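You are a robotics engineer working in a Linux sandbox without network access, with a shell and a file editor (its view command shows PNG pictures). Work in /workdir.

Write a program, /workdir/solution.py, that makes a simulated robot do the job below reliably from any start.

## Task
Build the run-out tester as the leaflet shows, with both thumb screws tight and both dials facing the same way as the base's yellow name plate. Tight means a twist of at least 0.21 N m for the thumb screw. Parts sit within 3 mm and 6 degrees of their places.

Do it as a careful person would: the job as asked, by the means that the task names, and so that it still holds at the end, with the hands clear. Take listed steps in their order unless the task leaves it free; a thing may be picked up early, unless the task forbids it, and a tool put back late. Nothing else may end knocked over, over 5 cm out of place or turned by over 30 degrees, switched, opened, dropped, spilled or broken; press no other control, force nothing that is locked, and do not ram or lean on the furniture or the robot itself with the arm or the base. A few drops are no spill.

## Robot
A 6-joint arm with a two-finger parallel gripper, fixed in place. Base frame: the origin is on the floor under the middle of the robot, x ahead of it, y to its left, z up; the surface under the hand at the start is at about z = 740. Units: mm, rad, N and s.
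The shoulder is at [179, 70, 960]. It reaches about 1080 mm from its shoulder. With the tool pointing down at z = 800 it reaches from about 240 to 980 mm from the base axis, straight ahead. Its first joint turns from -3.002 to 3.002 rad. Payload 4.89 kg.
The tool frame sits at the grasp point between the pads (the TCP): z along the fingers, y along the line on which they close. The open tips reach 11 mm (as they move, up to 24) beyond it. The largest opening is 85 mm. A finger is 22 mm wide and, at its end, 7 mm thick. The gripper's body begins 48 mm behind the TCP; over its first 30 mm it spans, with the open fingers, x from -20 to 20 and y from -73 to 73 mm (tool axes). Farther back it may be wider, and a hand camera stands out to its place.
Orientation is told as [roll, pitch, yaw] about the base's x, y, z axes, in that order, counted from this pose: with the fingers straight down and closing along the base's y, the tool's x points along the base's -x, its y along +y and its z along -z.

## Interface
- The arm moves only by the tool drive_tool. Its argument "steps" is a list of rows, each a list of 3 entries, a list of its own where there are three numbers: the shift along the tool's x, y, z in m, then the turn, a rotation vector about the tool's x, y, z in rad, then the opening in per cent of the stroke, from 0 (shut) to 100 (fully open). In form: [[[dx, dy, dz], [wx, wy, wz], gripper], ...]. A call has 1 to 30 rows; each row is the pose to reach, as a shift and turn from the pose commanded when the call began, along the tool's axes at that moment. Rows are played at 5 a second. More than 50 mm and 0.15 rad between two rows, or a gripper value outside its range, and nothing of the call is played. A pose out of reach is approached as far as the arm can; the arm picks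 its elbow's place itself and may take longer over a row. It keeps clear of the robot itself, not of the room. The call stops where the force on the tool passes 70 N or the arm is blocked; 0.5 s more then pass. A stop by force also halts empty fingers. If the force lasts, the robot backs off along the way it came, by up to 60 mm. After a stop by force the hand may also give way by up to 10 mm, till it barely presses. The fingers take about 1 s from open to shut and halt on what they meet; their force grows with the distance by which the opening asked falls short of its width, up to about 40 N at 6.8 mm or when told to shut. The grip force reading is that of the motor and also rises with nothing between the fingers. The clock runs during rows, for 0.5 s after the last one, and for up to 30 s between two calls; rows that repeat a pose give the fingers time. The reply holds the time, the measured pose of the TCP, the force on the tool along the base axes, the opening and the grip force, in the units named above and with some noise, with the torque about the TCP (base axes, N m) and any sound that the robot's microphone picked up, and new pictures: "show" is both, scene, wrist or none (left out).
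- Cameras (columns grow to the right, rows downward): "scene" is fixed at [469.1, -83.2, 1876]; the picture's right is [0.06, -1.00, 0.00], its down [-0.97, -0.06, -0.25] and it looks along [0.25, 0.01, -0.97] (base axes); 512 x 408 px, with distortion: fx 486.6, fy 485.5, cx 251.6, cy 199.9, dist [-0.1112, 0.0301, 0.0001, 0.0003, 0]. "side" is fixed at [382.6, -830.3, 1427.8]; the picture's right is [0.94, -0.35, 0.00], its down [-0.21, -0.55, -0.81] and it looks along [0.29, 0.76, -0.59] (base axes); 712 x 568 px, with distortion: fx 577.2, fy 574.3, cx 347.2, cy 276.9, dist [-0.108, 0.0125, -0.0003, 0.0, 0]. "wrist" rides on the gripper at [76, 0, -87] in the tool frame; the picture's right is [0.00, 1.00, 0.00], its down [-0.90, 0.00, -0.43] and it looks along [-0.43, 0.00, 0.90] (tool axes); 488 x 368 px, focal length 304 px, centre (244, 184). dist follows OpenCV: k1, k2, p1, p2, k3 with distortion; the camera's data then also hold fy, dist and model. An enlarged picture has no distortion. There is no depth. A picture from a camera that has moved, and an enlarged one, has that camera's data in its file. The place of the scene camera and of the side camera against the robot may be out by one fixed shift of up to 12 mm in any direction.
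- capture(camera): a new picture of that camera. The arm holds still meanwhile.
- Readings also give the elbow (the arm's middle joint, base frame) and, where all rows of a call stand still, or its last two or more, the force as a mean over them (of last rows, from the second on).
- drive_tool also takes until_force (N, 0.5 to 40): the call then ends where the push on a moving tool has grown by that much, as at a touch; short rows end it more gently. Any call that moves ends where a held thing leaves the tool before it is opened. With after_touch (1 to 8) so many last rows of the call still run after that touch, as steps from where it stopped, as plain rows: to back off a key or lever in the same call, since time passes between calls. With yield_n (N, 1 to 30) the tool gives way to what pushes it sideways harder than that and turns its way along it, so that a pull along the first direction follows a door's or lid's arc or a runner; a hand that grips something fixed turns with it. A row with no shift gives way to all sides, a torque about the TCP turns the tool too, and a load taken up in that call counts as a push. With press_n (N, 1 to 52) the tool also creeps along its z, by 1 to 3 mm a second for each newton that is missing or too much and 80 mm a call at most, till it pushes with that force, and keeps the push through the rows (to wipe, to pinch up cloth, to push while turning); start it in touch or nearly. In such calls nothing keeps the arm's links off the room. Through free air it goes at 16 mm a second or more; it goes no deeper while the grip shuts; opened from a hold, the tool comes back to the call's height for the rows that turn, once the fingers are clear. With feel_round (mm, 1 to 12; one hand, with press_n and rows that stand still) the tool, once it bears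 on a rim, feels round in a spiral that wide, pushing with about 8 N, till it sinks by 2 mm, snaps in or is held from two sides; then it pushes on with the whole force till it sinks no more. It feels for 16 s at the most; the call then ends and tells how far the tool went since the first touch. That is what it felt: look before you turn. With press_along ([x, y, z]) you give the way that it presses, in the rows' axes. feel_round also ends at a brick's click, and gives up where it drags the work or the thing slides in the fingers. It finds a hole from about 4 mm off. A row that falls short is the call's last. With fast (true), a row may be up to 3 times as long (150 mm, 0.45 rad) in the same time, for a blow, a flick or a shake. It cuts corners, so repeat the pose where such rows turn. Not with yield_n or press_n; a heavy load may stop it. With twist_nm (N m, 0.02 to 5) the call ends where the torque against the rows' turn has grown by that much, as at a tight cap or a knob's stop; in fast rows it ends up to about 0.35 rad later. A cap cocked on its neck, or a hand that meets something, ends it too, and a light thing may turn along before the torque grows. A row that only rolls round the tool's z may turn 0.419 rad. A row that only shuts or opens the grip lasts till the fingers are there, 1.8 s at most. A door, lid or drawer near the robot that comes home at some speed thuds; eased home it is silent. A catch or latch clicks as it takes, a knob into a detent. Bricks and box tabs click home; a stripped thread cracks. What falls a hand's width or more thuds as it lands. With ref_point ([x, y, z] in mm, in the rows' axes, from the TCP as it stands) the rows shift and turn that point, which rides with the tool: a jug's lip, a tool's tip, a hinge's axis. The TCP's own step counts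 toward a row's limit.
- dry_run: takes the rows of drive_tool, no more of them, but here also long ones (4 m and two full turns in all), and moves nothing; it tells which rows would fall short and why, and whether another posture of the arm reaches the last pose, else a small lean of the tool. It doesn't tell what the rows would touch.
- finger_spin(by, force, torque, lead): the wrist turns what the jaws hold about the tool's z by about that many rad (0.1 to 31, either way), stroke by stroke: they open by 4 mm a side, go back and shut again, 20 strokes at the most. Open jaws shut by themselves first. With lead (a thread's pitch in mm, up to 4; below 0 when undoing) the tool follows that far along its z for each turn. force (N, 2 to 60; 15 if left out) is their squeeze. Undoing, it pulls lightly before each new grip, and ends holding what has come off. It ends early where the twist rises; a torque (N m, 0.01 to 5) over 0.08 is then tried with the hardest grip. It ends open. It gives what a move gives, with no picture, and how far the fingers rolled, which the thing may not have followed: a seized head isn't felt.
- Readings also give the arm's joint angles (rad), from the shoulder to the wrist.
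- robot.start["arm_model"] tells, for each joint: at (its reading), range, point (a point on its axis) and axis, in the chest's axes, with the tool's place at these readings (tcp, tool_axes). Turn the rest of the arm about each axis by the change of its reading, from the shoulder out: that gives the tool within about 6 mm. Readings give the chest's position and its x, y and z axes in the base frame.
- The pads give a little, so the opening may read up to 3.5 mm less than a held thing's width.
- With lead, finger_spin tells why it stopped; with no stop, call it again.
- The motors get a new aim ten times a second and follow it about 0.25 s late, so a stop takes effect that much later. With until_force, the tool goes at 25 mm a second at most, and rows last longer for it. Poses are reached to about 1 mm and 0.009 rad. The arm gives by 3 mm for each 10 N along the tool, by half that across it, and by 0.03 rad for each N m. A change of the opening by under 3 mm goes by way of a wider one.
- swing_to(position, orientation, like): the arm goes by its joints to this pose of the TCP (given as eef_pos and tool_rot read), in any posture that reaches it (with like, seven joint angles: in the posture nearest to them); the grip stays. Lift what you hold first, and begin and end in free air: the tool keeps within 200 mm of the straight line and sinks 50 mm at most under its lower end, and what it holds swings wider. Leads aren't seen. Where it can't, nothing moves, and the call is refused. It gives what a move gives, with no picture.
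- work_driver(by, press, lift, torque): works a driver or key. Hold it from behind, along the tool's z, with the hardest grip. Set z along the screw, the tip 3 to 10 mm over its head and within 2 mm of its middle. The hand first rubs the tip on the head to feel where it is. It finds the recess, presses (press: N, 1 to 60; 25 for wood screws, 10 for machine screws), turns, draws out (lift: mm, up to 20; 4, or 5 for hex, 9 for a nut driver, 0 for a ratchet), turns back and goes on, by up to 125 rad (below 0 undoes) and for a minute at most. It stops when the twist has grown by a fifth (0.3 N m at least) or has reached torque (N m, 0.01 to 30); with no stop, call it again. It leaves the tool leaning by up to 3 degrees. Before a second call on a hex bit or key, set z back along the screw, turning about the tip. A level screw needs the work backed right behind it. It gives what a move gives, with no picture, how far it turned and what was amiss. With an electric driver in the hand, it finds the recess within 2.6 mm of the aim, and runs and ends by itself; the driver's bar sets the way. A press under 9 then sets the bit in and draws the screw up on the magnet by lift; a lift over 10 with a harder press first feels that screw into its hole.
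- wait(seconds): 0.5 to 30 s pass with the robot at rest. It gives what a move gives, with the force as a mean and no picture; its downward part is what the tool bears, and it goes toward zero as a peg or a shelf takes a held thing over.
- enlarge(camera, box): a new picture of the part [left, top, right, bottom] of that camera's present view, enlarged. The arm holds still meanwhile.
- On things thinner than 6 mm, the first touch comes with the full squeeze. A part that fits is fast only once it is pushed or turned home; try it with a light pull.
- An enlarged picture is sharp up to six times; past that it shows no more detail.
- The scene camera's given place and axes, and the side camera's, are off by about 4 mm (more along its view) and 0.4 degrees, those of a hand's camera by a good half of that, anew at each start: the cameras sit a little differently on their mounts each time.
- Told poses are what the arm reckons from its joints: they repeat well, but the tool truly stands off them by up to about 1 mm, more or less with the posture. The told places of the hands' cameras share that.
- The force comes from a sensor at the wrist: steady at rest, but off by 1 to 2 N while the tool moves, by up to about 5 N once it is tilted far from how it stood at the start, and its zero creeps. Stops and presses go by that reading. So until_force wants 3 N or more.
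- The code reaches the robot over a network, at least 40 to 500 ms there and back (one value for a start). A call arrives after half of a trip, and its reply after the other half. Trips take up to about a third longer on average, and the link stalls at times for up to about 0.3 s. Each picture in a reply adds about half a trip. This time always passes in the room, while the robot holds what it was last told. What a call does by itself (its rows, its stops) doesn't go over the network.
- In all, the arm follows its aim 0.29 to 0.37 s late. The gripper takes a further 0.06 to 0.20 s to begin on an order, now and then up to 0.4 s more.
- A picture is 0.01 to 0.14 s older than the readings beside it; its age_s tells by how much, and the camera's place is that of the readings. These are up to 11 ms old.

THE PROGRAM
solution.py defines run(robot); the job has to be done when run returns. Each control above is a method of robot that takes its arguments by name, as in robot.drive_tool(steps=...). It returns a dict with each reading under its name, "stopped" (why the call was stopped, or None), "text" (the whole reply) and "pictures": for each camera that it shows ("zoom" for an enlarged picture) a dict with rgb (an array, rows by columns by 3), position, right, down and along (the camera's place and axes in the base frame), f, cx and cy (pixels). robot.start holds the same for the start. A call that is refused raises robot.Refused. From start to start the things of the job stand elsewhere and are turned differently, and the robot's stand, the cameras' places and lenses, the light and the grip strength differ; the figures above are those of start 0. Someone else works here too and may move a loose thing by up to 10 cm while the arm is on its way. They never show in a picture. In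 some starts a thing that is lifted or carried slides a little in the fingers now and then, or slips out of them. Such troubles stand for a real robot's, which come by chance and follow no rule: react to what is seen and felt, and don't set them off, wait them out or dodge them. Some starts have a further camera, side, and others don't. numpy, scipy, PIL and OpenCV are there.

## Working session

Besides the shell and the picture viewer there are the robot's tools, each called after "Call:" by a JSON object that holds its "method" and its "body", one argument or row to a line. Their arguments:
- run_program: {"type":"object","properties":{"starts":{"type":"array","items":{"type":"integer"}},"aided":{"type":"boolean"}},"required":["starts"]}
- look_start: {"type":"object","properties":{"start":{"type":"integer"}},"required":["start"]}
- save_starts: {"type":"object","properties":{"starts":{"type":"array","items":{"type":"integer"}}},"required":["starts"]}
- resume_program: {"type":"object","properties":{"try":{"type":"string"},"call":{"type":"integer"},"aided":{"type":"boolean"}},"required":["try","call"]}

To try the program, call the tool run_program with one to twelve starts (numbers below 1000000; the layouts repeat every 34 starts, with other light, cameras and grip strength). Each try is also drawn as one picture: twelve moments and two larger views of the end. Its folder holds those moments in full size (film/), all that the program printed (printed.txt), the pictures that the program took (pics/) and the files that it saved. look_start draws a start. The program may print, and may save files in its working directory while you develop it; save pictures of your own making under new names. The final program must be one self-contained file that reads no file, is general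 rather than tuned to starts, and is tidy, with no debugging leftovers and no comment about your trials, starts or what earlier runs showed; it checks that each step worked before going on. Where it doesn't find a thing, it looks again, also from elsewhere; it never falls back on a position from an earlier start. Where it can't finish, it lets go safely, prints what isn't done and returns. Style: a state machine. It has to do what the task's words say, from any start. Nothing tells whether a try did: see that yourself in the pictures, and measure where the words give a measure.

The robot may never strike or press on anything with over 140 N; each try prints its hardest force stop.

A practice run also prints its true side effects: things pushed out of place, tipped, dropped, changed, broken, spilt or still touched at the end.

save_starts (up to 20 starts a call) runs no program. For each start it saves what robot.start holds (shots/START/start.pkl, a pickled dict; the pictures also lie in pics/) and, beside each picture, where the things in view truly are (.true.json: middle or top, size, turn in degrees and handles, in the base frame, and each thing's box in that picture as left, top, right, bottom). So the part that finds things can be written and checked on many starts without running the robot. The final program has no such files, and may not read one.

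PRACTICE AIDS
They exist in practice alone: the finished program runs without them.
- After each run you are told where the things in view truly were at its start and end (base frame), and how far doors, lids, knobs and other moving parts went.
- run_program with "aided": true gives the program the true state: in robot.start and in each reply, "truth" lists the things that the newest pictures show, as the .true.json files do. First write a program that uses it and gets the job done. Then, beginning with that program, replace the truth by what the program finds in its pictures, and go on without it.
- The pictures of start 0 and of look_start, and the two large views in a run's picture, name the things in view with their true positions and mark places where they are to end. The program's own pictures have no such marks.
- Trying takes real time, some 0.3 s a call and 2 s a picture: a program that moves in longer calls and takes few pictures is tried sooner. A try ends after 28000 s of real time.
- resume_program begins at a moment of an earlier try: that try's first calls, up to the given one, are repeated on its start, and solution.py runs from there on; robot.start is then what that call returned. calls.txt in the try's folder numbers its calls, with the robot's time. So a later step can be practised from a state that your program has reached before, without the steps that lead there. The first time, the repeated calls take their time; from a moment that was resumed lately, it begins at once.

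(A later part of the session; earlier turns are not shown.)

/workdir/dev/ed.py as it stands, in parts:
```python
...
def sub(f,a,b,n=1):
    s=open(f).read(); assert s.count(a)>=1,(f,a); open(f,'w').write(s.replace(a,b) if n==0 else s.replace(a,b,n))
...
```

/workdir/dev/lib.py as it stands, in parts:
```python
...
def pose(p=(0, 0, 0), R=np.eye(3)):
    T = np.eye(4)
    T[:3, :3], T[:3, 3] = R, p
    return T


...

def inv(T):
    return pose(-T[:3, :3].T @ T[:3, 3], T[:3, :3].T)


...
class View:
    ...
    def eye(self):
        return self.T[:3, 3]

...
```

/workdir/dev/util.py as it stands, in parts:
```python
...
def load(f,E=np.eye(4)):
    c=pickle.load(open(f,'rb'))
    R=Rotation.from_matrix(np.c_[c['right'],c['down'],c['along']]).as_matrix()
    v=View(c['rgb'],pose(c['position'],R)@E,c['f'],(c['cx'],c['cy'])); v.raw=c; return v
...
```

```bash
cd /workdir; cat src/d_survey.py
```

```text
# ---------------------------------------------------------------- finding things on the table

TABLE_Z = 740.0
MAP_X, MAP_Y, MAP_PIXEL = (300.0, 1160.0), (-780.0, 620.0), 0.7
TABLE_COLOUR = np.array([180.0, 171.0, 152.0])
BEARINGS = 12
LEVEL, LEVEL_TURN = (2, 2, 0.01), (1e-4, 1e-4, 0.03)


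def to_pixels(picture, points):
    """Where points show in a fixed camera's whole picture, with its lens distortion."""
    d = points - picture["position"]
    xy = np.stack([d @ picture["right"], d @ picture["down"]], -1) / (d @ picture["along"])[..., None]
    k1, k2 = picture.get("dist", (0, 0))[:2]
    r2 = (xy ** 2).sum(-1, keepdims=True)
    return xy * (1 + k1 * r2 + k2 * r2 ** 2) * [picture["f"], picture.get("fy", picture["f"])] + [picture["cx"], picture["cy"]]


def view_of(picture):
    axes = Rotation.from_matrix(np.c_[picture["right"], picture["down"], picture["along"]]).as_matrix()
    return View(picture["rgb"], pose(picture["position"], axes), picture["f"], (picture["cx"], picture["cy"]))


def table_grid(step):
    xs, ys = np.arange(MAP_X[1], MAP_X[0], -step) - step / 2, np.arange(MAP_Y[1], MAP_Y[0], -step) - step / 2
    return np.stack(np.broadcast_arrays(xs[:, None], ys, TABLE_Z), -1, dtype=np.float32)


def tile_boxes(picture):
    """Boxes of a fixed camera's picture that, enlarged, cover the table at the map's scale."""
    size = np.array(picture["rgb"].shape[1::-1])
    uv = to_pixels(picture, table_grid(10.0)[3:-3, 3:-3].reshape(-1, 3))
    uv = uv[np.all((uv > 0) & (uv < size), 1)]
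    box = size * MAP_PIXEL * picture["f"] / (picture["position"][2] - TABLE_Z)
    corners = product(*(spaced(a, max(a, b - s), s - 8) for a, b, s in zip(uv.min(0), uv.max(0), box)))
    return [[int(c) for c in (*at, *(at + box))] for at in np.array(list(corners))
            if np.all((uv > at + 4) & (uv < at + box - 4), 1).sum() > 10]


def stitch(whole, tiles):
    """One view, looking straight down from the camera's place, with the table's colour made standard."""
    grid = table_grid(MAP_PIXEL)
    total, weight = np.zeros(grid.shape, np.float32), np.zeros(grid.shape[:2], np.float32)
    for tile in tiles:
        uv = tile.project(grid[::8, ::8])[0]
        rows, columns = np.nonzero(tile.frames(uv))
        if len(rows):
            inner = grid[8 * rows, 8 * columns]
            gain = np.median((sample(whole["rgb"], to_pixels(whole, inner)) + 1.0) / (sample(tile.rgb, uv[rows, columns]) + 1.0), 0)
            area = np.s_[max(8 * rows.min() - 8, 0):8 * rows.max() + 8, max(8 * columns.min() - 8, 0):8 * columns.max() + 8]
            uv = tile.project(grid[area])[0]
            w = np.clip(np.minimum(uv, tile.size - uv).min(-1) - 1, 0, 30) ** 3
            total[area] += sample(tile.rgb, uv) * gain * w[..., None]
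            weight[area] += w
    rgb = total / np.maximum(weight, 1e-6)[..., None]
    middle = (weight > 0) & (abs(grid[..., 0] - 680) < 220) & (abs(grid[..., 1] + 60) < 400)
    rgb *= TABLE_COLOUR / np.median(rgb[middle], 0)
    eye = np.asarray(whole["position"], float)
    centre = (MAP_Y[1] - eye[1]) / MAP_PIXEL, (MAP_X[1] - eye[0]) / MAP_PIXEL
    return View(rgb, pose(eye, np.c_[-EY, -EX, -EZ]), (eye[2] - TABLE_Z) / MAP_PIXEL, centre)


def in_standard_colours(view, things, gain):
    """A hand camera's view with the table's colour made standard, and the gain that did it; gain is a first guess."""
    bare = ~view.cover([h for t in things for h in t.shape.hulls(t.T)] + [h for s, T in view.screens for h in s.hulls(T)], 6)
    if gain is not None:
        bare &= colour_masks((view.rgb * gain).astype(np.float32))["table"]
    if bare.mean() > 0.05 or gain is None:
        gain = TABLE_COLOUR / np.median(view.rgb[bare], 0)
    return View((view.rgb * gain).astype(np.float32), view.T, view.f, view.centre, view.screens), gain


def colour_masks(rgb):
    """Which pixels have which of the things' colours, once the table's colour is standard."""
    h, s, v = cv2.split(cv2.cvtColor(cv2.GaussianBlur(rgb, (0, 0), 0.8), cv2.COLOR_RGB2HSV))
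    beige = (h > 25) & (h < 60) & (s > 0.095) & (s < 0.27)
    return {"black": (v < 90) & (v > 3) & (s < 0.55) & ~(beige & (v > 72)),
            "red": ((h < 12) | (h > 345)) & (s > 0.5) & (v > 45),
            "orange": (h > 12) & (h < 34) & (s > 0.72) & (v > 140),
            "brass": (h > 34) & (h < 60) & (s > 0.38) & (v > 55),
            "wood": (h > 18) & (h < 38) & (s > 0.36) & (s < 0.75) & (v > 70),
            "blue": (h > 200) & (h < 235) & (s > 0.5) & (v > 45),
            "slate": (h > 180) & (h < 250) & (s > 0.07) & (s < 0.42) & (v > 50) & (v < 160),
            "white": (s < 0.1) & (v > 175),
            "steel": ((s < 0.085) | (h > 90) & (h < 300) & (s < 0.2)) & (v > 40),
            "table": beige & (v > 72)}


class Responses:
    """For each of a few bearings, how near each pixel of a view is to an edge of that bearing."""

    def __init__(self, view, spread):
        self.view = view
        du, dv = view.slopes
        uu, vv, uv = (np.einsum("ijk,ijk->ij", a, b) for a, b in ((du, du), (dv, dv), (du, dv)))
        size, angle = np.sqrt(uu + vv), 0.5 * np.arctan2(2 * uv, uu - vv)
        grid = np.stack(np.meshgrid(*(np.arange(0.5, n, dtype=np.float32) for n in view.size)), -1)
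        across = np.stack([np.cos(angle), np.sin(angle)], -1)
        crest = (size >= sample(size, grid + across)) & (size >= sample(size, grid - across))
        self.edges = np.where(crest, np.clip((size - 2.5) / 5, 0, 1), 0).astype(np.float32)
        self.angle, self.spread = angle, spread
        self.maps = np.zeros((BEARINGS, *size.shape), np.uint8)
        self.refresh(np.s_[:, :])

    def refresh(self, area):
        for k in range(BEARINGS):
            aligned = self.edges[area] * np.cos(self.angle[area] - k * np.pi / BEARINGS) ** 10
            near = cv2.GaussianBlur(aligned.astype(np.float32), (0, 0), self.spread) * 2.5 * self.spread
            self.maps[k][area] = 255 * np.minimum(near, 1)

    def blurred(self, spread):
        other = copy(self)
        other.spread, other.maps = spread, np.empty_like(self.maps)
        other.refresh(np.s_[:, :])
        return other

    def forget(self, mask):
        """Takes the edges under a mask out."""
        if mask.any():
            x, y, w, h = cv2.boundingRect(mask.astype(np.uint8))
            self.edges[mask] = 0
            self.refresh(np.s_[max(y - 12, 0):y + h + 12, max(x - 12, 0):x + w + 12])

    def scores(self, shape, T, shifts, screens=()):
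        """How well the thing's outline meets edges, for each of these shifts of it."""
        view = self.view
        points, normals = view.outline(shape, T, screens)
        every = len(points) // 160 + 1
        points, normals = points[::every], normals[::every]
        middle = apply(T, shape.middle)
        moves = np.rint(view.project(middle + shifts)[0] - view.project(middle)[0]).astype(int)
        at = np.floor(view.project(points)[0]).astype(int) + moves[:, None]
        u, v = np.clip(at[..., 0], 0, view.size[0] - 1), np.clip(at[..., 1], 0, view.size[1] - 1)
        k = np.rint(np.arctan2(normals[:, 1], normals[:, 0]) / np.pi * BEARINGS).astype(int) % BEARINGS
        return self.maps[k, v, u].sum(1) / (255 * (len(points) + 8))


def search(shape, poses, responses, radius, step, count=3, screens=()):
    """The best few of these poses, each at its best level shift."""
    shifts, found = level_shifts(radius, step), []
    for T in poses:
        scores = np.mean([r.scores(shape, T, shifts, screens) for r in responses], 0)
        found.append(Fit(shifted(T, shifts[scores.argmax()]), scores.max(), 0))
    return sorted(found, key=lambda f: -f.score)[:count]


def lying(pitch):
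    return rot((90 - pitch) * DEG * EY)


UPRIGHT, UPTURNED = np.eye(3), rot(np.pi * EX)

# The ways in which a thing comes to rest: its rotation, the turns about the vertical
# that differ, their step, and how much better than the usual way this one must fit.
RESTS = {
    BASE: [(UPRIGHT, 360, 1.5, 0)], BRIDGE: [(UPRIGHT, 180, 1.5, 0)], CRADLE: [(UPRIGHT, 180, 3, 0)],
    SCREW_RACK: [(UPRIGHT, 360, 2, 0)], PIN_RACK: [(UPRIGHT, 360, 2, 0)],
    VEE: [(UPRIGHT, 180, 6, 0), (lying(0), 360, 8, 0.05), (UPTURNED, 180, 8, 0.2), (rot(90 * DEG * EX), 360, 8, 0.1)],
    DOWEL: [(UPRIGHT, 1, 1, 0), (lying(0), 180, 8, 0)],
    BAR: [(lying(0), 180, 1.5, 0)],
    STOP: [(UPRIGHT, 1, 1, 0), (lying(0), 360, 6, 0), (UPTURNED, 1, 1, 0.1)],
    PILLAR: [(UPRIGHT, 1, 1, 0), (lying(0), 360, 5, 0)],
    COLLAR: [(UPRIGHT, 1, 1, 0), (lying(0), 360, 12, 0.03), (UPTURNED, 1, 1, 0.05)],
    BUSH: [(UPRIGHT, 1, 1, 0), (lying(0), 360, 12, 0.03), (lying(16), 360, 12, 0.03), (UPTURNED, 1, 1, 0.05)],
    PIN: [(UPRIGHT, 1, 1, 0), (lying(8), 360, 6, 0), (lying(0), 360, 6, 0), (UPTURNED, 1, 1, 0.05)],
    SCREW: [(lying(6), 360, 3, 0), (UPTURNED, 1, 1, 0.1)],
    DIAL: [(rot(-90 * DEG * EX), 360, 3, 0), (rot(90 * DEG * EX), 360, 4, 0.1)],
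}


@dataclass
class Find:
    """A pose that a picture suggests for a thing. The handicap of its way of resting is taken off the score."""
    T: np.ndarray
    score: float
    handicap: float


def resting(shape, R, at, level):
    """The pose with this rotation whose middle is over a point and whose lowest point is at a level."""
    middle = R @ shape.middle
    return pose([at[0] - middle[0], at[1] - middle[1], level - (shape.points @ R[2]).min()], R)


def sunk_share(points, things, depth=2.0):
    """The share of these points that are so deep inside the table or other things."""
    return np.any([points[:, 2] < TABLE_Z - depth] + [t.shape.inside(apply(inv(t.T), points), -depth) for t in things], 0).mean()


def touches(points, things):
    return any(t.shape.inside(apply(inv(t.T), points), 3.5).any() for t in things)


def grown(mask, pixels):
    disc = cv2.getStructuringElement(cv2.MORPH_ELLIPSE, (2 * abs(pixels) + 1,) * 2)
    return (cv2.dilate if pixels > 0 else cv2.erode)(mask.astype(np.uint8), disc) > 0


def blobs(mask, least):
    """The pixel coordinates of each patch of a mask that has at least that many pixels, largest first."""
    _, labels, stats, _ = cv2.connectedComponentsWithStats(mask.astype(np.uint8))
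    found = [np.argwhere(labels[y:y + h, x:x + w] == i)[:, ::-1] + [x + 0.5, y + 0.5]
             for i, (x, y, w, h, area) in enumerate(stats) if i and area >= least]
    return sorted(found, key=len, reverse=True)


def level_shifts(radius, step):
    line = np.arange(-np.floor(radius / step), np.floor(radius / step) + 1) * step
    return np.array([(x, y, 0) for x, y in product(line, line) if np.hypot(x, y) <= radius])


class Chart:
    """A view from above, in standard colours, and what the things found in it so far explain."""

    def __init__(self, view):
        self.pixel = view.project(view.on_level(view.size / 2, TABLE_Z + 10))[1] / view.f
        self.view, self.masks, self.responses = view, colour_masks(view.rgb), Responses(view, max(1.2, 0.5 / self.pixel))
        self.explained = grown(~view.rgb.any(2), 3)
        for shape, T in view.screens:
            self.explained |= view.cover(shape.hulls(T), 5)
        self.responses.forget(self.explained)
        self.things, self.evidence, self.accounts = [], {}, {}

    def table_outline(self):
        uv = np.vstack(blobs(grown(self.masks["table"] & ~self.explained, -4), 20000))
        return self.view.on_level(cv2.convexHull(uv.astype(np.float32))[:, 0], TABLE_Z)

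    def keep_to(self, table):
        self.explained |= ~self.view.cover([table])

    def explain(self, thing, spare=None):
        """Takes a thing out of the view, but for what lies on top of a flat one and for a thing to spare in front of it."""
        view, shape, T = self.view, thing.shape, thing.T
        mask = view.cover(shape.hulls(T), round(2.8 / self.pixel))
        if shape in DECKS:
            block = shape.solids[0]
            own = [ring([x, y, block.size[2]], r + c, [], 3.0)[:, :3] for x, y, r, c in block.holes]
            own = view.cover([apply(T, points) for points in own + [NAME_PLATE] * (shape is BASE)], round(1.5 / self.pixel))
            own |= self.masks[shape.colour] | self.masks["steel"] & ~self.masks["black"] & (shape.colour == "white")
            mask &= own | ~view.cover([apply(T, block.hulls[0][1::2])], -2)
        if spare:
            ahead = spare.points[view.unhidden(spare.points, spare.shape, spare.T, [(shape, T)])]
            mask &= ~(view.cover([ahead] * (len(ahead) > 2), 2) & view.cover(spare.shape.hulls(spare.T), 2))
        self.explained |= mask
        self.responses.forget(grown(mask, -2) | mask & ~grown(~self.explained & ~self.masks["table"], 3))
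        self.things.append(thing)
        self.evidence = {}

    def patches(self, colour, least):
        mask = self.masks[colour] & ~self.explained
        return blobs(grown(grown(grown(mask, 1), -2), 1), least)

    def leftovers(self):
        """The patches that are neither table nor a known thing nor, with their soft edges, shadows."""
        mask = grown(grown(~self.explained & ~self.masks["table"], 1), -round(1 / self.pixel) - 1)
        patches = blobs(grown(mask, round(3 / self.pixel)), 120 / self.pixel ** 2)
        rims = [self.responses.edges[tuple(uv.astype(int).T[::-1])].sum() * self.pixel for uv in patches]
        return [patches[i] for i in np.argsort(rims)[::-1] if rims[i] > 25]

    def has_colour(self, uv, shape):
        """Whether a fair share of these pixels have a colour of a shape."""
        u, v = uv.astype(int).T
        return (self.masks[shape.colour] | self.masks["black"] & shape.trim.any())[v, u].mean() > 0.15

    def tints(self, shape, T):
        """Points of a thing that show its colour, and its bare ones. Steel mirrors the table but where it faces up."""
        points, normals = apply(T, shape.points), shape.normals @ T[:3, :3].T
        facing, up = (unit(self.view.eye - points) * normals).sum(1) > 0.3, normals[:, 2] > 0.6
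        groups = {"black": shape.trim, shape.colour: shape.painted & (up if shape.colour == "steel" else True),
                  "any": ~shape.painted & ~shape.trim & up}
        return {colour: np.random.default_rng(0).permutation(points[facing & group])[:120]
                for colour, group in groups.items() if (facing & group).any()}

    def likeness(self, tints, shifts):
        """How far the points have their colours, from -1 to 1, for each of these shifts."""
        view, table, scores = self.view, self.masks["table"], []
        for colour, points in tints.items():
            if colour not in self.evidence:
                signs = np.where(self.masks.get(colour, ~table), 1, np.where(table, -1, -0.4)) * ~self.explained
                self.evidence[colour] = cv2.GaussianBlur(signs.astype(np.float32), (0, 0), 1.0)
            middle = points.mean(0)
            at = view.project(points)[0] + (view.project(middle + shifts)[0] - view.project(middle)[0])[:, None]
            scores.append(sample(self.evidence[colour], at).mean(1))
        return np.mean(scores or [np.zeros(len(shifts))], 0)

    def levels(self, uv):
        """The heights on which a thing that shows at these pixels may rest."""
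        found = [TABLE_Z]
        for deck in (t for t in self.things if t.shape in DECKS):
            top = deck.T[2, 3] + DECKS[deck.shape]
            local = apply(inv(deck.T), self.view.on_level(uv, top + 8))
            if np.all(abs(local[:, :2]) < deck.shape.high[:2] + 6, 1).mean() > 0.25:
                found.append(top)
        return found

    def guesses(self, shape, uv):
        """Poses of a shape that put its colour on a patch, the likeliest first, each with its kind of rest and its level."""
        found = []
        rotations = [(kind, rot(a * DEG * EZ) @ R) for kind, (R, span, step, _) in enumerate(RESTS[shape])
                     for a in np.arange(0, span, step)]
        for level, (kind, R) in product(self.levels(uv), rotations):
            T = resting(shape, R, self.view.on_level(uv.mean(0), level), level)
            tints = self.tints(shape, T)
            if shape.colour in tints:
                points = tints[shape.colour]
                patch = self.view.on_level(uv, points[:, 2].mean()) - points.mean(0)
                excess = norm(patch - patch.mean(0)).max() - norm(points - points.mean(0)).max()
                shifts = patch.mean(0) + level_shifts(3 + abs(excess), max(1.2, abs(excess) / 9))
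                if excess > 15:
                    shifts = np.vstack([shifts, patch[::len(patch) // 500 + 1]])
                scores = self.likeness(tints, shifts)
                found.append((scores.max(), shifted(T, shifts[scores.argmax()]), kind, level))
        return sorted(found, key=lambda f: -f[0])

    def rating(self, shape, T, shifts=np.zeros((1, 3))):
        return 0.7 * self.responses.scores(shape, T, shifts) + 0.3 * self.likeness(self.tints(shape, T), shifts)

    def confirm(self, thing):
        """Takes a thing out of the view if it shows about where it is thought to be, and tells whether it does."""
        shifts = level_shifts(5.0, 1.0)
        ratings = self.rating(thing.shape, thing.T, shifts)
        if ratings.max() > 0.33:
            self.explain(Thing(thing.shape, shifted(thing.T, shifts[ratings.argmax()])))
        return ratings.max() > 0.33

    def explain_patch(self, shape, uv):
        """The poses of a shape that best account for a patch of its colour, one for each likely kind of rest and level."""
        guesses = self.guesses(shape, uv)
        shifts = level_shifts(18.0, 1.0) if shape in DECKS else level_shifts(5.0, np.clip(1.5 * self.pixel, 0.5, 0.7))
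        rated, best = [], {}
        decks = [t for t in self.things if t.shape in DECKS and t.shape is not shape]
        for rank, (likeness, T, kind, level) in enumerate(guesses):
            if (rank < 150 or RESTS[shape][kind][1] == 1) and likeness > max(guesses[0][0] - 0.35, -0.2):
                scores = self.rating(shape, T, shifts)
                T = shifted(T, shifts[scores.argmax()])
                sunk = min(sunk_share(apply(T, shape.points[::5]), decks), 0.1)
                rated.append((scores.max() - RESTS[shape][kind][3] - sunk, T, (kind, level), sunk))
        rated.sort(key=lambda r: -r[0])
        for rank, (score, T, rest, sunk) in enumerate(rated):
            if rank < (8 if shape.radius > 80 else 3) or rest not in best and score > rated[0][0] - 0.15:
                fitted, handicap = fit(shape, T, [self.view], (3, 3, 0.01), (1e-4, 1e-4, 0.05), 2.0).T, RESTS[shape][rest[0]][3]
                options = [Find(T, score, handicap), Find(fitted, self.rating(shape, fitted)[0] + 0.01 - handicap - sunk, handicap)]
                best[rest] = max(options + [best.get(rest, options[0])], key=lambda f: f.score)
        return list(best.values())

    def find(self, shape, least_score):
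        """The places that a shape may have in what is left of the view, the likeliest first."""
        least, most = PATCH_AREAS[shape]
        found = []
        for uv in [p for p in self.patches(shape.colour, least / self.pixel ** 2) if len(p) * self.pixel ** 2 < most][:14]:
            key = shape, len(uv), *uv[0]
            if key not in self.accounts:
                self.accounts[key] = self.explain_patch(shape, uv)
            found += self.accounts[key]
        return sorted((f for f in found if f.score > least_score), key=lambda f: -f.score)

    def find_leaflet(self):
        """The leaflet is where the edges are densest; it leans away from the robot."""
        near_paper = cv2.blur(self.masks["table"].astype(np.float32), (101, 101))
        density = cv2.blur(self.responses.edges * near_paper, (401, 201))
        at = self.view.on_level(np.unravel_index(density.argmax(), density.shape)[::-1], TABLE_Z + 100)
        poses = [pose([at[0] - 60, at[1], TABLE_Z], rot(a * DEG * EZ) @ rot(lean * DEG * EY))
                 for a, lean in product(np.arange(-20, 20.1, 1.0), (-4, 0, 4))]
        rough = search(LEAFLET, poses, [self.responses.blurred(3.5)], 140, 3.5, 6)
        return max((fit(LEAFLET, f.T, [self.view], (5, 5, 1), (1e-4, 0.05, 0.03), 5.0) for f in rough), key=lambda f: f.score)


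# Flat things on which others may lie, with the height of their tops.
DECKS = {BASE: BASE_TOP, BRIDGE: 12.0, CRADLE: 13.5, SCREW_RACK: 52.0, PIN_RACK: 28.0}
# The least and the most area of its colour that a thing may show, merged with others or partly hidden.
PATCH_AREAS = {BASE: (8000, 60000), BRIDGE: (1200, 15000), SCREW_RACK: (4000, 25000), PIN_RACK: (5000, 25000),
               CRADLE: (500, 9000), DIAL: (400, 3500), VEE: (500, 9000), SCREW: (200, 6000), COLLAR: (90, 2000),
               PIN: (90, 2000), STOP: (100, 3000), BUSH: (80, 3000), PILLAR: (100, 4000), BAR: (120, 4000), DOWEL: (20, 1200)}


def merit(shape, found, charts, others):
    """A fit's score with what the colours add to it, less what it sinks into other things."""
    likeness = np.mean([c.likeness(c.tints(shape, found.T), np.zeros((1, 3))) for c in charts])
    return found.score + 0.3 * likeness - 2 * sunk_share(apply(found.T, shape.points), others)


def leaning_poses(shape, T, charts):
    """The likeliest poses of a thing that may lie on or against others, from its pose as the first chart has it."""
    middle, step = apply(T, shape.middle), min(2.5 / shape.radius, 6 * DEG)
    sight = unit(charts[0].view.eye - middle)
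    rises = np.arange(max(TABLE_Z - apply(T, shape.points)[:, 2].min() - 1, -55), 55, 0.8)
    shifts = (level_shifts(1.7, 0.8)[:, None] + rises[:, None] * sight / sight[2]).reshape(-1, 3)
    tilts = level_shifts(26 * DEG, step)
    if shape.round and abs(T[2, 2]) < 0.7:
        tilts = np.outer(np.arange(-30 * DEG, 30 * DEG, step / 2), unit(np.cross(EZ, T[:3, 2])))
    elif shape is BRIDGE:
        tilts = np.outer(np.arange(-8 * DEG, 8 * DEG, step / 2), T[:3, 1])
    found = []
    for tilt in tilts:
        P = turned_about(T, middle, rot(tilt))
        scores = np.mean([c.rating(shape, P, shifts) for c in charts], 0)
        scores[apply(P, shape.points)[:, 2].min() + shifts[:, 2] < TABLE_Z - 2.5] = -1
        found.append((scores.max(), shifted(P, shifts[scores.argmax()])))
    return [P for _, P in sorted(found, key=lambda f: -f[0])[:5]]


def likeliest_pose(shape, finds, charts, others):
    """Which of the poses that the first chart suggests, or which leaning one near them, all the charts bear out best."""
    views, screens = [c.view for c in charts], [(t.shape, t.T) for t in others]
    fits = [(fit(shape, f.T, views, LEVEL, LEVEL_TURN, 1.5, screens), f.handicap) for f in finds]
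    plain = max(fits, key=lambda pair: merit(shape, pair[0], charts, others) - pair[1])[0]
    for T in leaning_poses(shape, plain.T, charts):
        leaning = fit(shape, T, views, 3, 0.1, 2.0, screens)
        points = apply(leaning.T, shape.points)
        propped = abs(points - apply(plain.T, shape.points))[:, 2].max() > 3 and touches(points, others)
        fits.append((leaning, 0.05 if propped else 0.22))
    return max(fits, key=lambda pair: merit(shape, pair[0], charts, others) - pair[1])[0]


def fit_propped(shape, uv, charts, others):
    """The pose of a thing that shows at these pixels of the first chart and may be propped up in any way."""
    first, rng, poses = charts[0].view, np.random.default_rng(0), []
    for R in Rotation.random(300 if shape.round else 1500, random_state=0).as_matrix():
        T = resting(shape, R, (0, 0), TABLE_Z)
        bulk = apply(T, shape.points.mean(0))
        poses.append(shifted(T, first.on_level(uv.mean(0), bulk[2]) - bulk))
    sight = first.eye - first.on_level(uv.mean(0), TABLE_Z)
    for radius, rises, step, keep, scatter in ((24, (0, 54), 3.0, 20, 9), (8, (-10, 10), 1.6, 10, 4), (4, (-5, 5), 0.8, 6, 0)):
        responses, rated = [c.responses.blurred(step / c.pixel) for c in charts], []
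        for T in poses:
            tints = [c.tints(shape, T) for c in charts]
            for shifts, count in ((level_shifts(radius, step), 1), (np.outer(spaced(*rises, step), sight / sight[2]), len(charts))):
                scores = np.mean([0.6 * r.scores(shape, T, shifts) + 0.4 * c.likeness(t, shifts)
                                  for c, r, t in zip(charts[:count], responses, tints)], 0)
                T = shifted(T, shifts[scores.argmax()])
                tints = [{colour: points + shifts[scores.argmax()] for colour, points in t.items()} for t in tints]
            rated.append(Fit(T, scores.max(), 0))
        best = sorted(rated, key=lambda f: -f.score)[:keep]
        poses = [turned_about(f.T, apply(f.T, shape.points.mean(0)), rot(change * DEG))
                 for f in best for change in rng.normal(0, scatter, (20, 3)) * (np.arange(20) > 0)[:, None]]
    poses = [f.T @ flip for f in best for flip in (np.eye(4), pose(2 * shape.middle, UPTURNED))]
    fits = [fit(shape, T, [c.view for c in charts], 3, 0.1, 2.5, [(t.shape, t.T) for t in others]) for T in poses]
    return max(fits, key=lambda f: merit(shape, f, charts, others))
```

```bash
cd /workdir/dev; python3 show.py 015_start18 116 116p 117 117p 118 118p && echo ok; grep -n "dial\|bush" ../runs/015_start18/*.txt | head -0; ls ../runs/015_start18; grep -h "fit check dial\|fit check bush" ../runs/015_start{2,4,6,10}/log.txt | cut -c1-150 | awk 'NR%4==1'
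```

```text
ok
calls.txt
film
film.png
fits.pkl
likely035.pkl
likely069.pkl
likely085.pkl
likely092.pkl
likely120.pkl
likely128.pkl
likely131.pkl
likely135.pkl
likely142.pkl
log.txt
pics
printed.txt
propped010_wel.pkl
propped013_ial.pkl
solution.py
states
views
   fit check bush score 0.72 n 144 moved [-0.14 -0.4   0.12] rot [ 0.09 -0.11  0.  ] at [629.94 -31.4  837.38]
   fit check bush score 0.75 n 146 moved [-0.01  0.05  0.83] rot [-0.02 -0.04  0.  ] at [569.97 -76.94 838.  ]
   fit check dial score 0.67 n 689 moved [ 0.11 -0.06  0.64] rot [-0.24 -0.15 -0.41] at [630.35 -31.69 856.98]
   fit check dial score 0.67 n 690 moved [-0.36 -0.44  0.36] rot [-0.21 -0.19 -0.31] at [569.98 -77.51 856.71]
   fit check dial score 0.67 n 690 moved [0.16 0.11 0.7 ] rot [-0.23 -0.13 -0.33] at [630.4  -31.52 857.04]
   fit check bush score 0.74 n 145 moved [0.35 0.25 1.17] rot [-0.11  0.07 -0.  ] at [635.97 -61.19 838.36]
   fit check bush score 0.72 n 144 moved [0.3  0.31 0.37] rot [-0.14  0.05 -0.  ] at [ 638.31 -137.26  837.32]
   fit check dial score 0.63 n 663 moved [0.44 0.42 0.94] rot [-0.01 -0.56 -0.19] at [637.   -61.27 857.03]
   fit check dial score 0.59 n 685 moved [ 0.4  -0.03  0.82] rot [ 0.   -0.23  0.84] at [ 638.87 -137.51  856.9 ]
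   fit check dial score 0.63 n 663 moved [0.71 0.45 1.19] rot [ 0.   -0.65 -0.19] at [637.27 -61.24 857.28]
   fit check bush score 0.73 n 148 moved [-0.07  0.06  0.38] rot [-0.06 -0.04 -0.  ] at [ 515.06 -110.15  837.61]
   fit check bush score 0.71 n 148 moved [0.09 0.22 0.49] rot [-0.09  0.    0.  ] at [458.73 -59.17 837.59]
   fit check dial score 0.63 n 715 moved [0.68 0.44 1.36] rot [-0.    0.13 -0.53] at [ 515.87 -110.01  857.62]
   fit check dial score 0.59 n 659 moved [-0.03 -1.01  1.21] rot [-0.36  0.29 -0.14] at [458.38 -60.31 857.48]
   fit check dial score 0.66 n 705 moved [0.45 0.36 1.12] rot [-0.23  0.3  -0.46] at [ 515.64 -110.09  857.39]
   fit check bush score 0.70 n 148 moved [0.13 0.18 0.95] rot [-0.1   0.01  0.  ] at [759.86  55.49 838.21]
   fit check bush score 0.73 n 146 moved [-0.01  0.13  1.38] rot [-0.08 -0.04  0.  ] at [761.43 -20.25 838.55]
   fit check dial score 0.64 n 685 moved [-0.5   0.59  1.7 ] rot [-0.12 -0.16 -0.39] at [760.34  56.11 858.04]
   fit check dial score 0.12 n 688 moved [1.75 0.57 3.62] rot [-0.03 -0.04 -0.35] at [764.73 -20.08 859.96]
   fit check dial score 0.60 n 687 moved [-0.78 -0.67  1.33] rot [ 0.02 -0.48 -0.54] at [762.53 -21.57 857.68]
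   fit check dial score 0.58 n 687 moved [-0.1  -0.79  1.17] rot [ 0.02 -0.59 -0.98] at [760.74  54.73 857.52]
```

View /tmp/a.png

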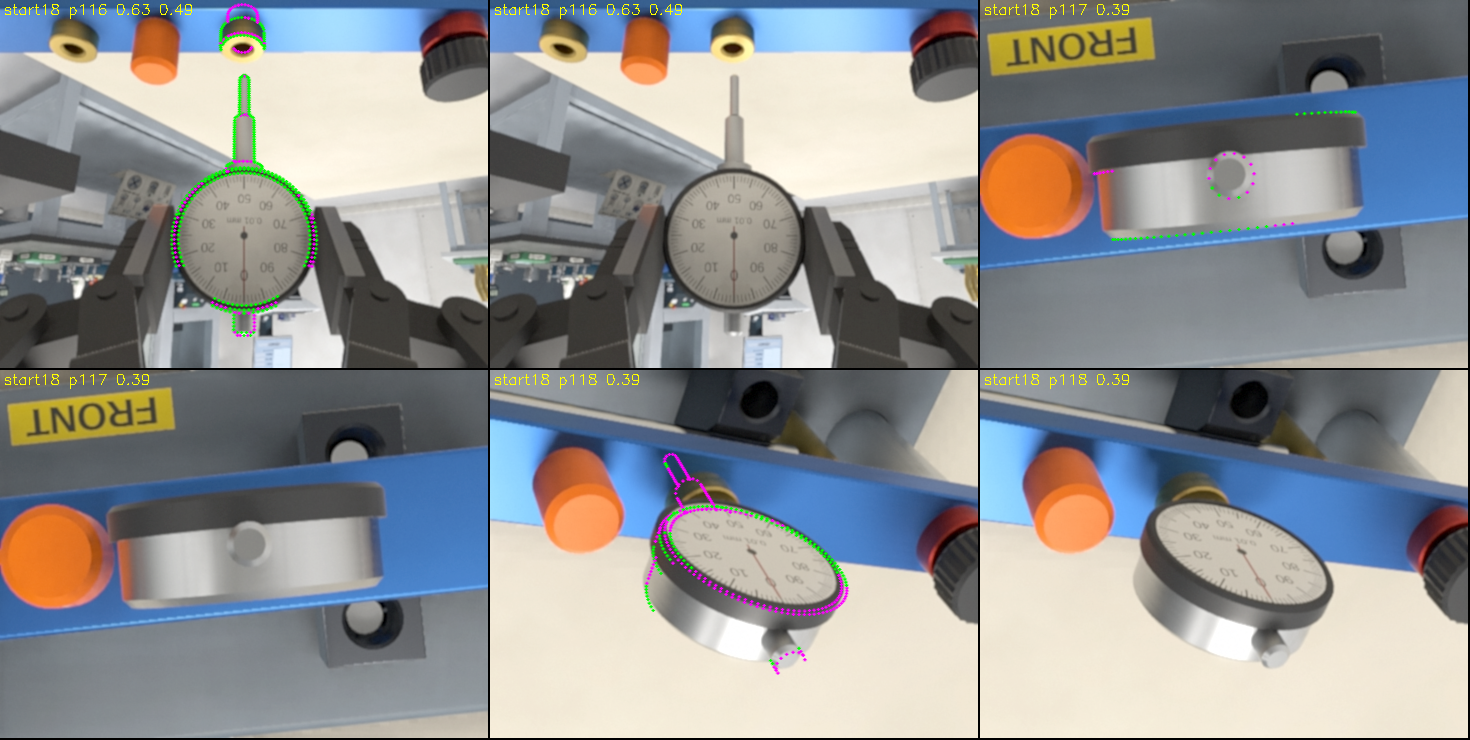

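```bash
cd /workdir; python3 - <<'E'
import pickle,glob,numpy as np
for s in (18,9,1,2,4,6,10):
    out=[]
    for f in sorted(glob.glob(f'runs/015_start{s}/states/*_insert.pkl')):
        d=pickle.load(open(f,'rb')); R=d['things'][d['base']]['T'][:3,:3]
        out.append('%d:%.0e'%(d['seat'],abs(R.T@R-np.eye(3)).max()))
    print(s,' '.join(out[8:]))
E
```

```text
18 8:2e-06 9:2e-05 10:2e-04 11:2e-04 12:5e-04 13:5e-04 14:1e-03 15:4e-03 16:1e-02 17:4e-02 18:4e-02 18:4e-02 18:4e-02 18:4e-02 18:4e-02
9 8:1e-06 9:9e-06 10:8e-05 11:8e-05 12:2e-04 13:2e-04 14:2e-04 15:7e-04 16:2e-03 17:6e-03 18:2e-02 18:6e-02 18:6e-02
1 8:7e-07 9:6e-06 10:6e-05 11:2e-04
2 8:8e-07 9:7e-06 10:6e-05 11:6e-05 12:2e-04 13:2e-04 14:2e-04 15:6e-04 16:2e-03 17:5e-03 18:5e-03 19:5e-03
4 8:1e-06 9:1e-05 10:9e-05 11:3e-04 12:3e-04 13:3e-04 14:3e-04 15:8e-04 16:2e-03 17:7e-03 18:7e-03 19:7e-03
6 8:6e-07 9:5e-06 10:2e-05 11:2e-05 12:5e-05 13:5e-05 14:1e-04 15:4e-04 16:1e-03 17:4e-03 18:4e-03 19:4e-03
10 8:1e-06 9:1e-05 10:3e-05 11:1e-04 12:1e-04 13:1e-04 14:1e-04 15:3e-04 16:9e-04 17:3e-03 18:3e-03 19:3e-03 19:3e-03
```

```bash
cd /workdir; python3 dev/brief.py 015_start9 | cut -c1-520 | tail -n +14; cat runs/015_start9/printed.txt
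```

```text
look 11:collar collar #259 r916 f0.85 l0.74 l0.74 cost2.52 t0 p0.76(-0.1,0.1) c0.60 hand0.74(-0.2,0.1,-0.2;-0.3) a0.62(0.6,0.3) INS z871.5 F(0.2,-0.7,-0.4) z863.7 F(0.5,1.2,0.4) z863.7 F(-2.4,1.4,14.4) chk0.75 z842.0
look 12:collar collar #278 r978 f0.76 l0.56 l0.55 cost2.55 t0 p0.73(0.0,0.1) c0.64 hand0.78(-0.2,0.1,-0.3;-0.1) a0.63(-0.5,-0.5) INS z871.4 F(0.5,-0.1,-0.2) z864.0 F(0.6,0.5,0.2) z863.9 F(-0.4,2.4,14.1) chk0.77 z841.2
look 13:thumb screw thumb screw #297 r1032 f0.52 l0.39 l0.39 two0.47 cost1.84 t46 p0.30(0.8,1.5) !!it has moved
look 13:thumb screw thumb screw #304 r1049 f0.61 l0.53 l0.53 cost1.84 t46 p0.27(0.4,1.6) !!it has moved
look 13:thumb screw thumb screw #308 r1055 f0.60 l0.53 l0.53 cost1.84 t46 p0.33(1.2,1.0) c0.00 hand0.55(-0.1,0.5,0.4;-0.6) a0.66(-0.8,-1.6) INS z975.0 F(1.0,0.1,-0.2) z914.6 F(0.9,0.8,0.0) z879.1 F(1.5,1.3,-0.7) z878.9 F(0.0,0.6,15.1) chk0.50 z815.8 TIG t0.47 {['fingers rolled: 18.326', 'strokes: 7']} {['fingers rolled: 15.882', 'strokes: 6']} {the twist at the wrist rose to the torque asked for ['fingers rolled: 3.927', 'strokes: 4', 'stopped: the twist at the wrist rose to the torque asked for']}
look 14:thumb screw thumb screw #336 r1611 f0.59 l0.53 l0.53 cost3.48 t1 ASIDE p0.52(1.1,-0.9) hand0.44(-0.1,-0.2,0.4;0.8) PUT
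look 14:thumb screw thumb screw #351 r1650 f0.51 l0.37 l0.37 two0.49 cost1.86 t46 p0.35(1.2,1.8) c0.00 hand0.58(-0.4,0.8,-0.0;3.4) a0.69(-0.0,-0.7) INS z975.2 F(2.5,-0.3,-0.8) z967.2 F(2.4,-0.6,0.5) FEEL z887.5 F(2.7,-1.2,0.3) {['the tool went since the first touch: [-0.3, 1.3, -79.8]']} FEEL z878.1 F(-6.2,19.9,9.4) {['the tool went since the first touch: [-0.7, -3.5, -1.5]']} chk0.50 z815.5 TIG t0.47 {['fingers rolled: 18.675', 'strokes: 7']} {['fingers rolled: 15.708', 'strokes: 6']} {the twist at the wrist rose 
look 15:orange pin orange pin #382 r2357 f0.75 l0.73 l0.73 cost0.06 t0 p0.69(-0.6,0.5) c0.59 hand0.56(-0.6,0.1,0.8;-0.5) a0.57(0.5,0.9) INS z907.1 F(1.0,0.3,-0.7) z868.5 F(1.1,0.5,0.6) z868.4 F(-2.1,1.5,13.9) chk0.80 z832.5
look 16:bush bush #401 r2415 f0.80 l0.67 l0.66 cost3.79 t0 p0.65(0.1,-0.0) !!the grip failed
look 16:bush bush #410 r2434 f0.74 l0.01 l0.67 cost3.79 t0 p0.65(-0.0,-0.2) c0.58 hand0.64(0.2,0.0,-0.3;0.2) a0.63(0.1,-0.1) INS z880.5 F(0.8,0.2,0.1) z865.2 F(0.4,0.1,1.1) z865.1 F(-3.0,1.3,16.1) chk0.72 z838.6
look 17:bush bush #429 r2495 f0.79 l0.63 l0.62 cost6.45 t23 p0.64(0.1,0.4) c0.71 hand0.71(0.2,0.1,-0.3;-0.1) a0.64(-2.2,-1.1) INS z881.2 F(0.7,-0.4,0.7) z866.1 F(1.2,-0.3,1.0) z866.0 F(-1.9,0.4,13.2) chk0.79 z837.3
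look 18:dial dial #450 r2572 f0.75 l0.65 l0.65 cost5.67 t0 ASIDE p0.70(0.0,-0.0) hand0.60(-0.0,0.0,0.2;0.3) PUT
look 18:dial dial #465 r2606 f0.65 l0.58 l0.58 cost3.93 t60 p0.54(0.2,-0.5) c0.48 hand0.69(0.7,0.8,-0.9;3.1) a0.56(1.6,-1.2) INS z933.0 F(2.0,-0.1,-0.8) z887.6 F(2.6,-0.1,0.5) z887.5 F(-0.4,-0.8,12.8) chk0.48 z858.8 !!it does not sit right
look 18:dial dial #489 r2700 l0.58 l0.58 two0.43 cost0.65 t0 p0.46(0.2,-0.3) c0.55 hand0.30(-0.7,-0.1,-0.3;5.8) a0.48(-0.6,-0.1) INS z930.7 F(1.2,0.6,-1.3) z890.9 F(0.9,1.2,1.2) z890.8 F(-1.8,1.3,13.1) FEEL z889.8 F(-0.3,3.2,8.3) {['the tool went since the first touch: [-0.1, 1.4, -1.0]']} FEEL z889.2 F(-1.7,3.7,8.5) {['the tool went since the first touch: [-2.4, 4.0, -0.8]']} !!it does not go in hand0.29(-1.4,0.1,-2.3;-2.0) a0.13(0.5,0.0) INS z929.7 F(1.0,1.0,-0.7) z920.4 F(0.9,1.0,1.1) FEEL z898.1 F(1.3,-0.3,1.0)
look 18:dial dial #526 r3209 l0.29 l0.29 two0.07 cost0.99 t0 p0.05(0.5,-0.3) !!it has moved
look 18:dial dial #532 r3251 l0.29 l0.27 two0.07 cost0.99 t0 p0.03(-0.3,-0.5) !!it has moved
look 18:dial dial #538 r3297 l0.28 !!it is not where it was
survey 18:dial  #540 r3306 SEA
look 18:dial dial #566 r3461 l0.33 l0.31 two0.51
nudge 18:dial dial #570 r3491 !!it has to be pushed clear
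look 18:dial dial #577 r3546 l0.07 !!it is not where it was
survey 18:dial  #579 r3549 SEA
look 18:dial dial #605 r3682 l0.49 l0.50 two0.50
nudge 18:dial dial #609 r3720 !!it has to be pushed clear
look 18:dial dial #615 r3785 l0.05 !!it is not where it was
survey 18:dial  #617 r3790 SEA
look 18:dial dial #637 r3831 l0.42 l0.42 two0.35 cost7.94 t22 ASIDE p0.38(-0.1,0.2) hand0.36(0.3,0.1,0.4;-8.4) PUT
look 18:dial dial #654 r3934 f0.48 l0.42 l0.44 two0.36 cost5.48 t53 p0.30(0.5,0.0) {stopped in row 10: the held thing left the tool; the commanded pose is now the measured one} !!it slipped out
survey 18:dial  #665 r3976 SEA
look 18:dial dial #685 r4021 f0.39 l0.39 l0.42 two0.34 cost5.48 t53 p0.30(-0.4,0.5) !!it has moved
look 18:dial dial #691 r4068 l0.44 l0.44 two0.37 cost5.48 t53 p0.26(-0.8,-0.8) !!it has moved
look 18:dial dial #697 r4099 l0.42 l0.42 two0.37 cost5.48 t53 p0.29(-1.0,-0.0) !!it has moved
look 18:dial dial #703 r4132 l0.45 l0.45 two0.37 cost5.48 t53 p0.26(-0.5,-0.1) !!it has moved
look 18:dial dial #709 r4163 l0.43 l0.42 two0.35 cost5.48 t53 p0.29(-1.0,-0.1) !!it has moved
look 18:dial dial #715 r4198 l0.44 l0.45 two0.38 cost5.48 t53 p0.28(-0.2,-0.2) !!it has moved
give_u 18:dial dial #721 r4225
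finish 18:dial dial #721 r4225
thumb screw: it has moved
thumb screw: it has moved
bush: the grip failed
dial: it does not sit right
dial: it does not go in
dial: it does not sit right
dial: it has moved
dial: it has moved
dial: it is not where it was
dial: it has to be pushed clear
dial: it is not where it was
dial: it has to be pushed clear
dial: it is not where it was
dial: it slipped out
dial: it has moved
dial: it has moved
dial: it has moved
dial: it has moved
dial: it has moved
dial: it has moved
Stopped, as it has moved. Not done: dial, dial.
```

```bash
cd /workdir; cat dev/ed.py; grep -n "photo\|fit pick\|measure_in_hand\|fit aim" runs/015_start9/log.txt | sed -n '/p07[0-9]/,/p09[5-9]/p' | cut -c1-170 | head -60
```

```text
A,B,C,D,E_,F,G,H=['/workdir/'+f for f in('src/a_head.py','src/b_shapes.py','src/c_vision.py','src/d_survey.py','src/e_arm.py','src/f_plan.py','src/g_job.py','dev/hooks.py')]
def sub(f,a,b,n=1):
    s=open(f).read(); assert s.count(a)>=1,(f,a); open(f,'w').write(s.replace(a,b) if n==0 else s.replace(a,b,n))
def span(f,a,b,new):
    """replace from the start of a up to (not including) b; b=None: to the end"""
    s=open(f).read(); i=s.index(a); j=len(s) if b is None else s.index(b,i+1); open(f,'w').write(s[:i]+new+s[j:])
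525:   photo p070 #261 f 881
534:   photo p071 #263 f 1313
535:   fit pick collar score 0.76 n 185 moved [-0.05  0.11  0.01] rot [-0. -0.  0.] at [ 526.79 -268.28  746.51]
542:   photo p072 #269 f 304
546:   photo p073 #271 f 823
547:   fit measure_in_hand collar score 0.74 n 183 moved [-0.22  0.08 -0.24] rot [ 0.36 -0.35  0.  ] at [-0.13  0.03 22.14]
548:   fit aim bridge score 0.62 n 55 moved [0.56 0.3  0.  ] rot [ 0. -0.  0.] at [463.42 -20.78 832.  ]
557:   photo p074 #278 f 1116
565:   photo p075 #280 f 888
577:   photo p076 #282 f 1317
578:   fit pick collar score 0.73 n 186 moved [0.01 0.07 0.01] rot [-0. -0.  0.] at [ 825.31 -339.05  746.51]
585:   photo p077 #288 f 304
589:   photo p078 #290 f 861
590:   fit measure_in_hand collar score 0.78 n 180 moved [-0.22  0.08 -0.29] rot [ 0.42 -0.14 -0.  ] at [ 0.35  0.1  22.6 ]
591:   fit aim bridge score 0.63 n 80 moved [-0.45 -0.46 -0.  ] rot [ 0.   -0.   -0.03] at [463.76 -20.24 831.99]
600:   photo p079 #297 f 1130
608:   photo p080 #299 f 523
616:   photo p081 #301 f 626
623:   photo p082 #304 f 550
624:   fit pick thumb screw score 0.30 n 363 moved [0.79 1.52 0.  ] rot [-0.    0.    1.54] at [ 633.55 -216.46  750.17]
628:   photo p083 #306 f 485
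639:   photo p084 #308 f 551
640:   fit pick thumb screw score 0.27 n 363 moved [0.4  1.64 0.  ] rot [-0.   0.   1.4] at [ 633.47 -216.54  750.18]
644:   photo p085 #310 f 483
655:   photo p086 #312 f 551
656:   fit pick thumb screw score 0.33 n 363 moved [1.2  1.02 0.  ] rot [-0.    0.    0.54] at [ 634.03 -216.93  750.17]
664:   photo p087 #319 f 304
668:   photo p088 #321 f 387
669:   fit measure_in_hand thumb screw score 0.55 n 352 moved [-0.1   0.52  0.38] rot [-0.47 -0.6   0.36] at [30.2   0.52 56.6 ]
670:   fit aim collar score 0.66 n 182 moved [-0.83 -1.61 -0.  ] rot [ 0.  0. -0.] at [585.04  29.65 841.49]
680:   photo p089 #329 f 578
687:   photo p090 #331 f 848
697:   photo p091 #338 f 504
706:   photo p092 #340 f 608
707:   fit pick thumb screw score 0.52 n 341 moved [ 1.09 -0.93  0.  ] rot [ 0.    0.   -0.05] at [ 373.49 -327.05  750.18]
716:   photo p093 #347 f 536
717:   fit measure_in_hand thumb screw score 0.44 n 260 moved [-0.07 -0.23  0.39] rot [0.04 0.77 0.31] at [-49.82  -0.23  21.62]
726:   photo p094 #353 f 491
731:   photo p095 #355 f 651
```

```bash
cd /workdir/dev; python3 - <<'E'
from ed import *
sub(A,'''def inv(T):
    return pose(-T[:3, :3].T @ T[:3, 3], T[:3, :3].T)
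''','''def inv(T):
    return np.linalg.inv(T)
''')
E
python3 show.py 015_start9 83 84 84p 88 92 93 && echo ok
```

```text
ok
```

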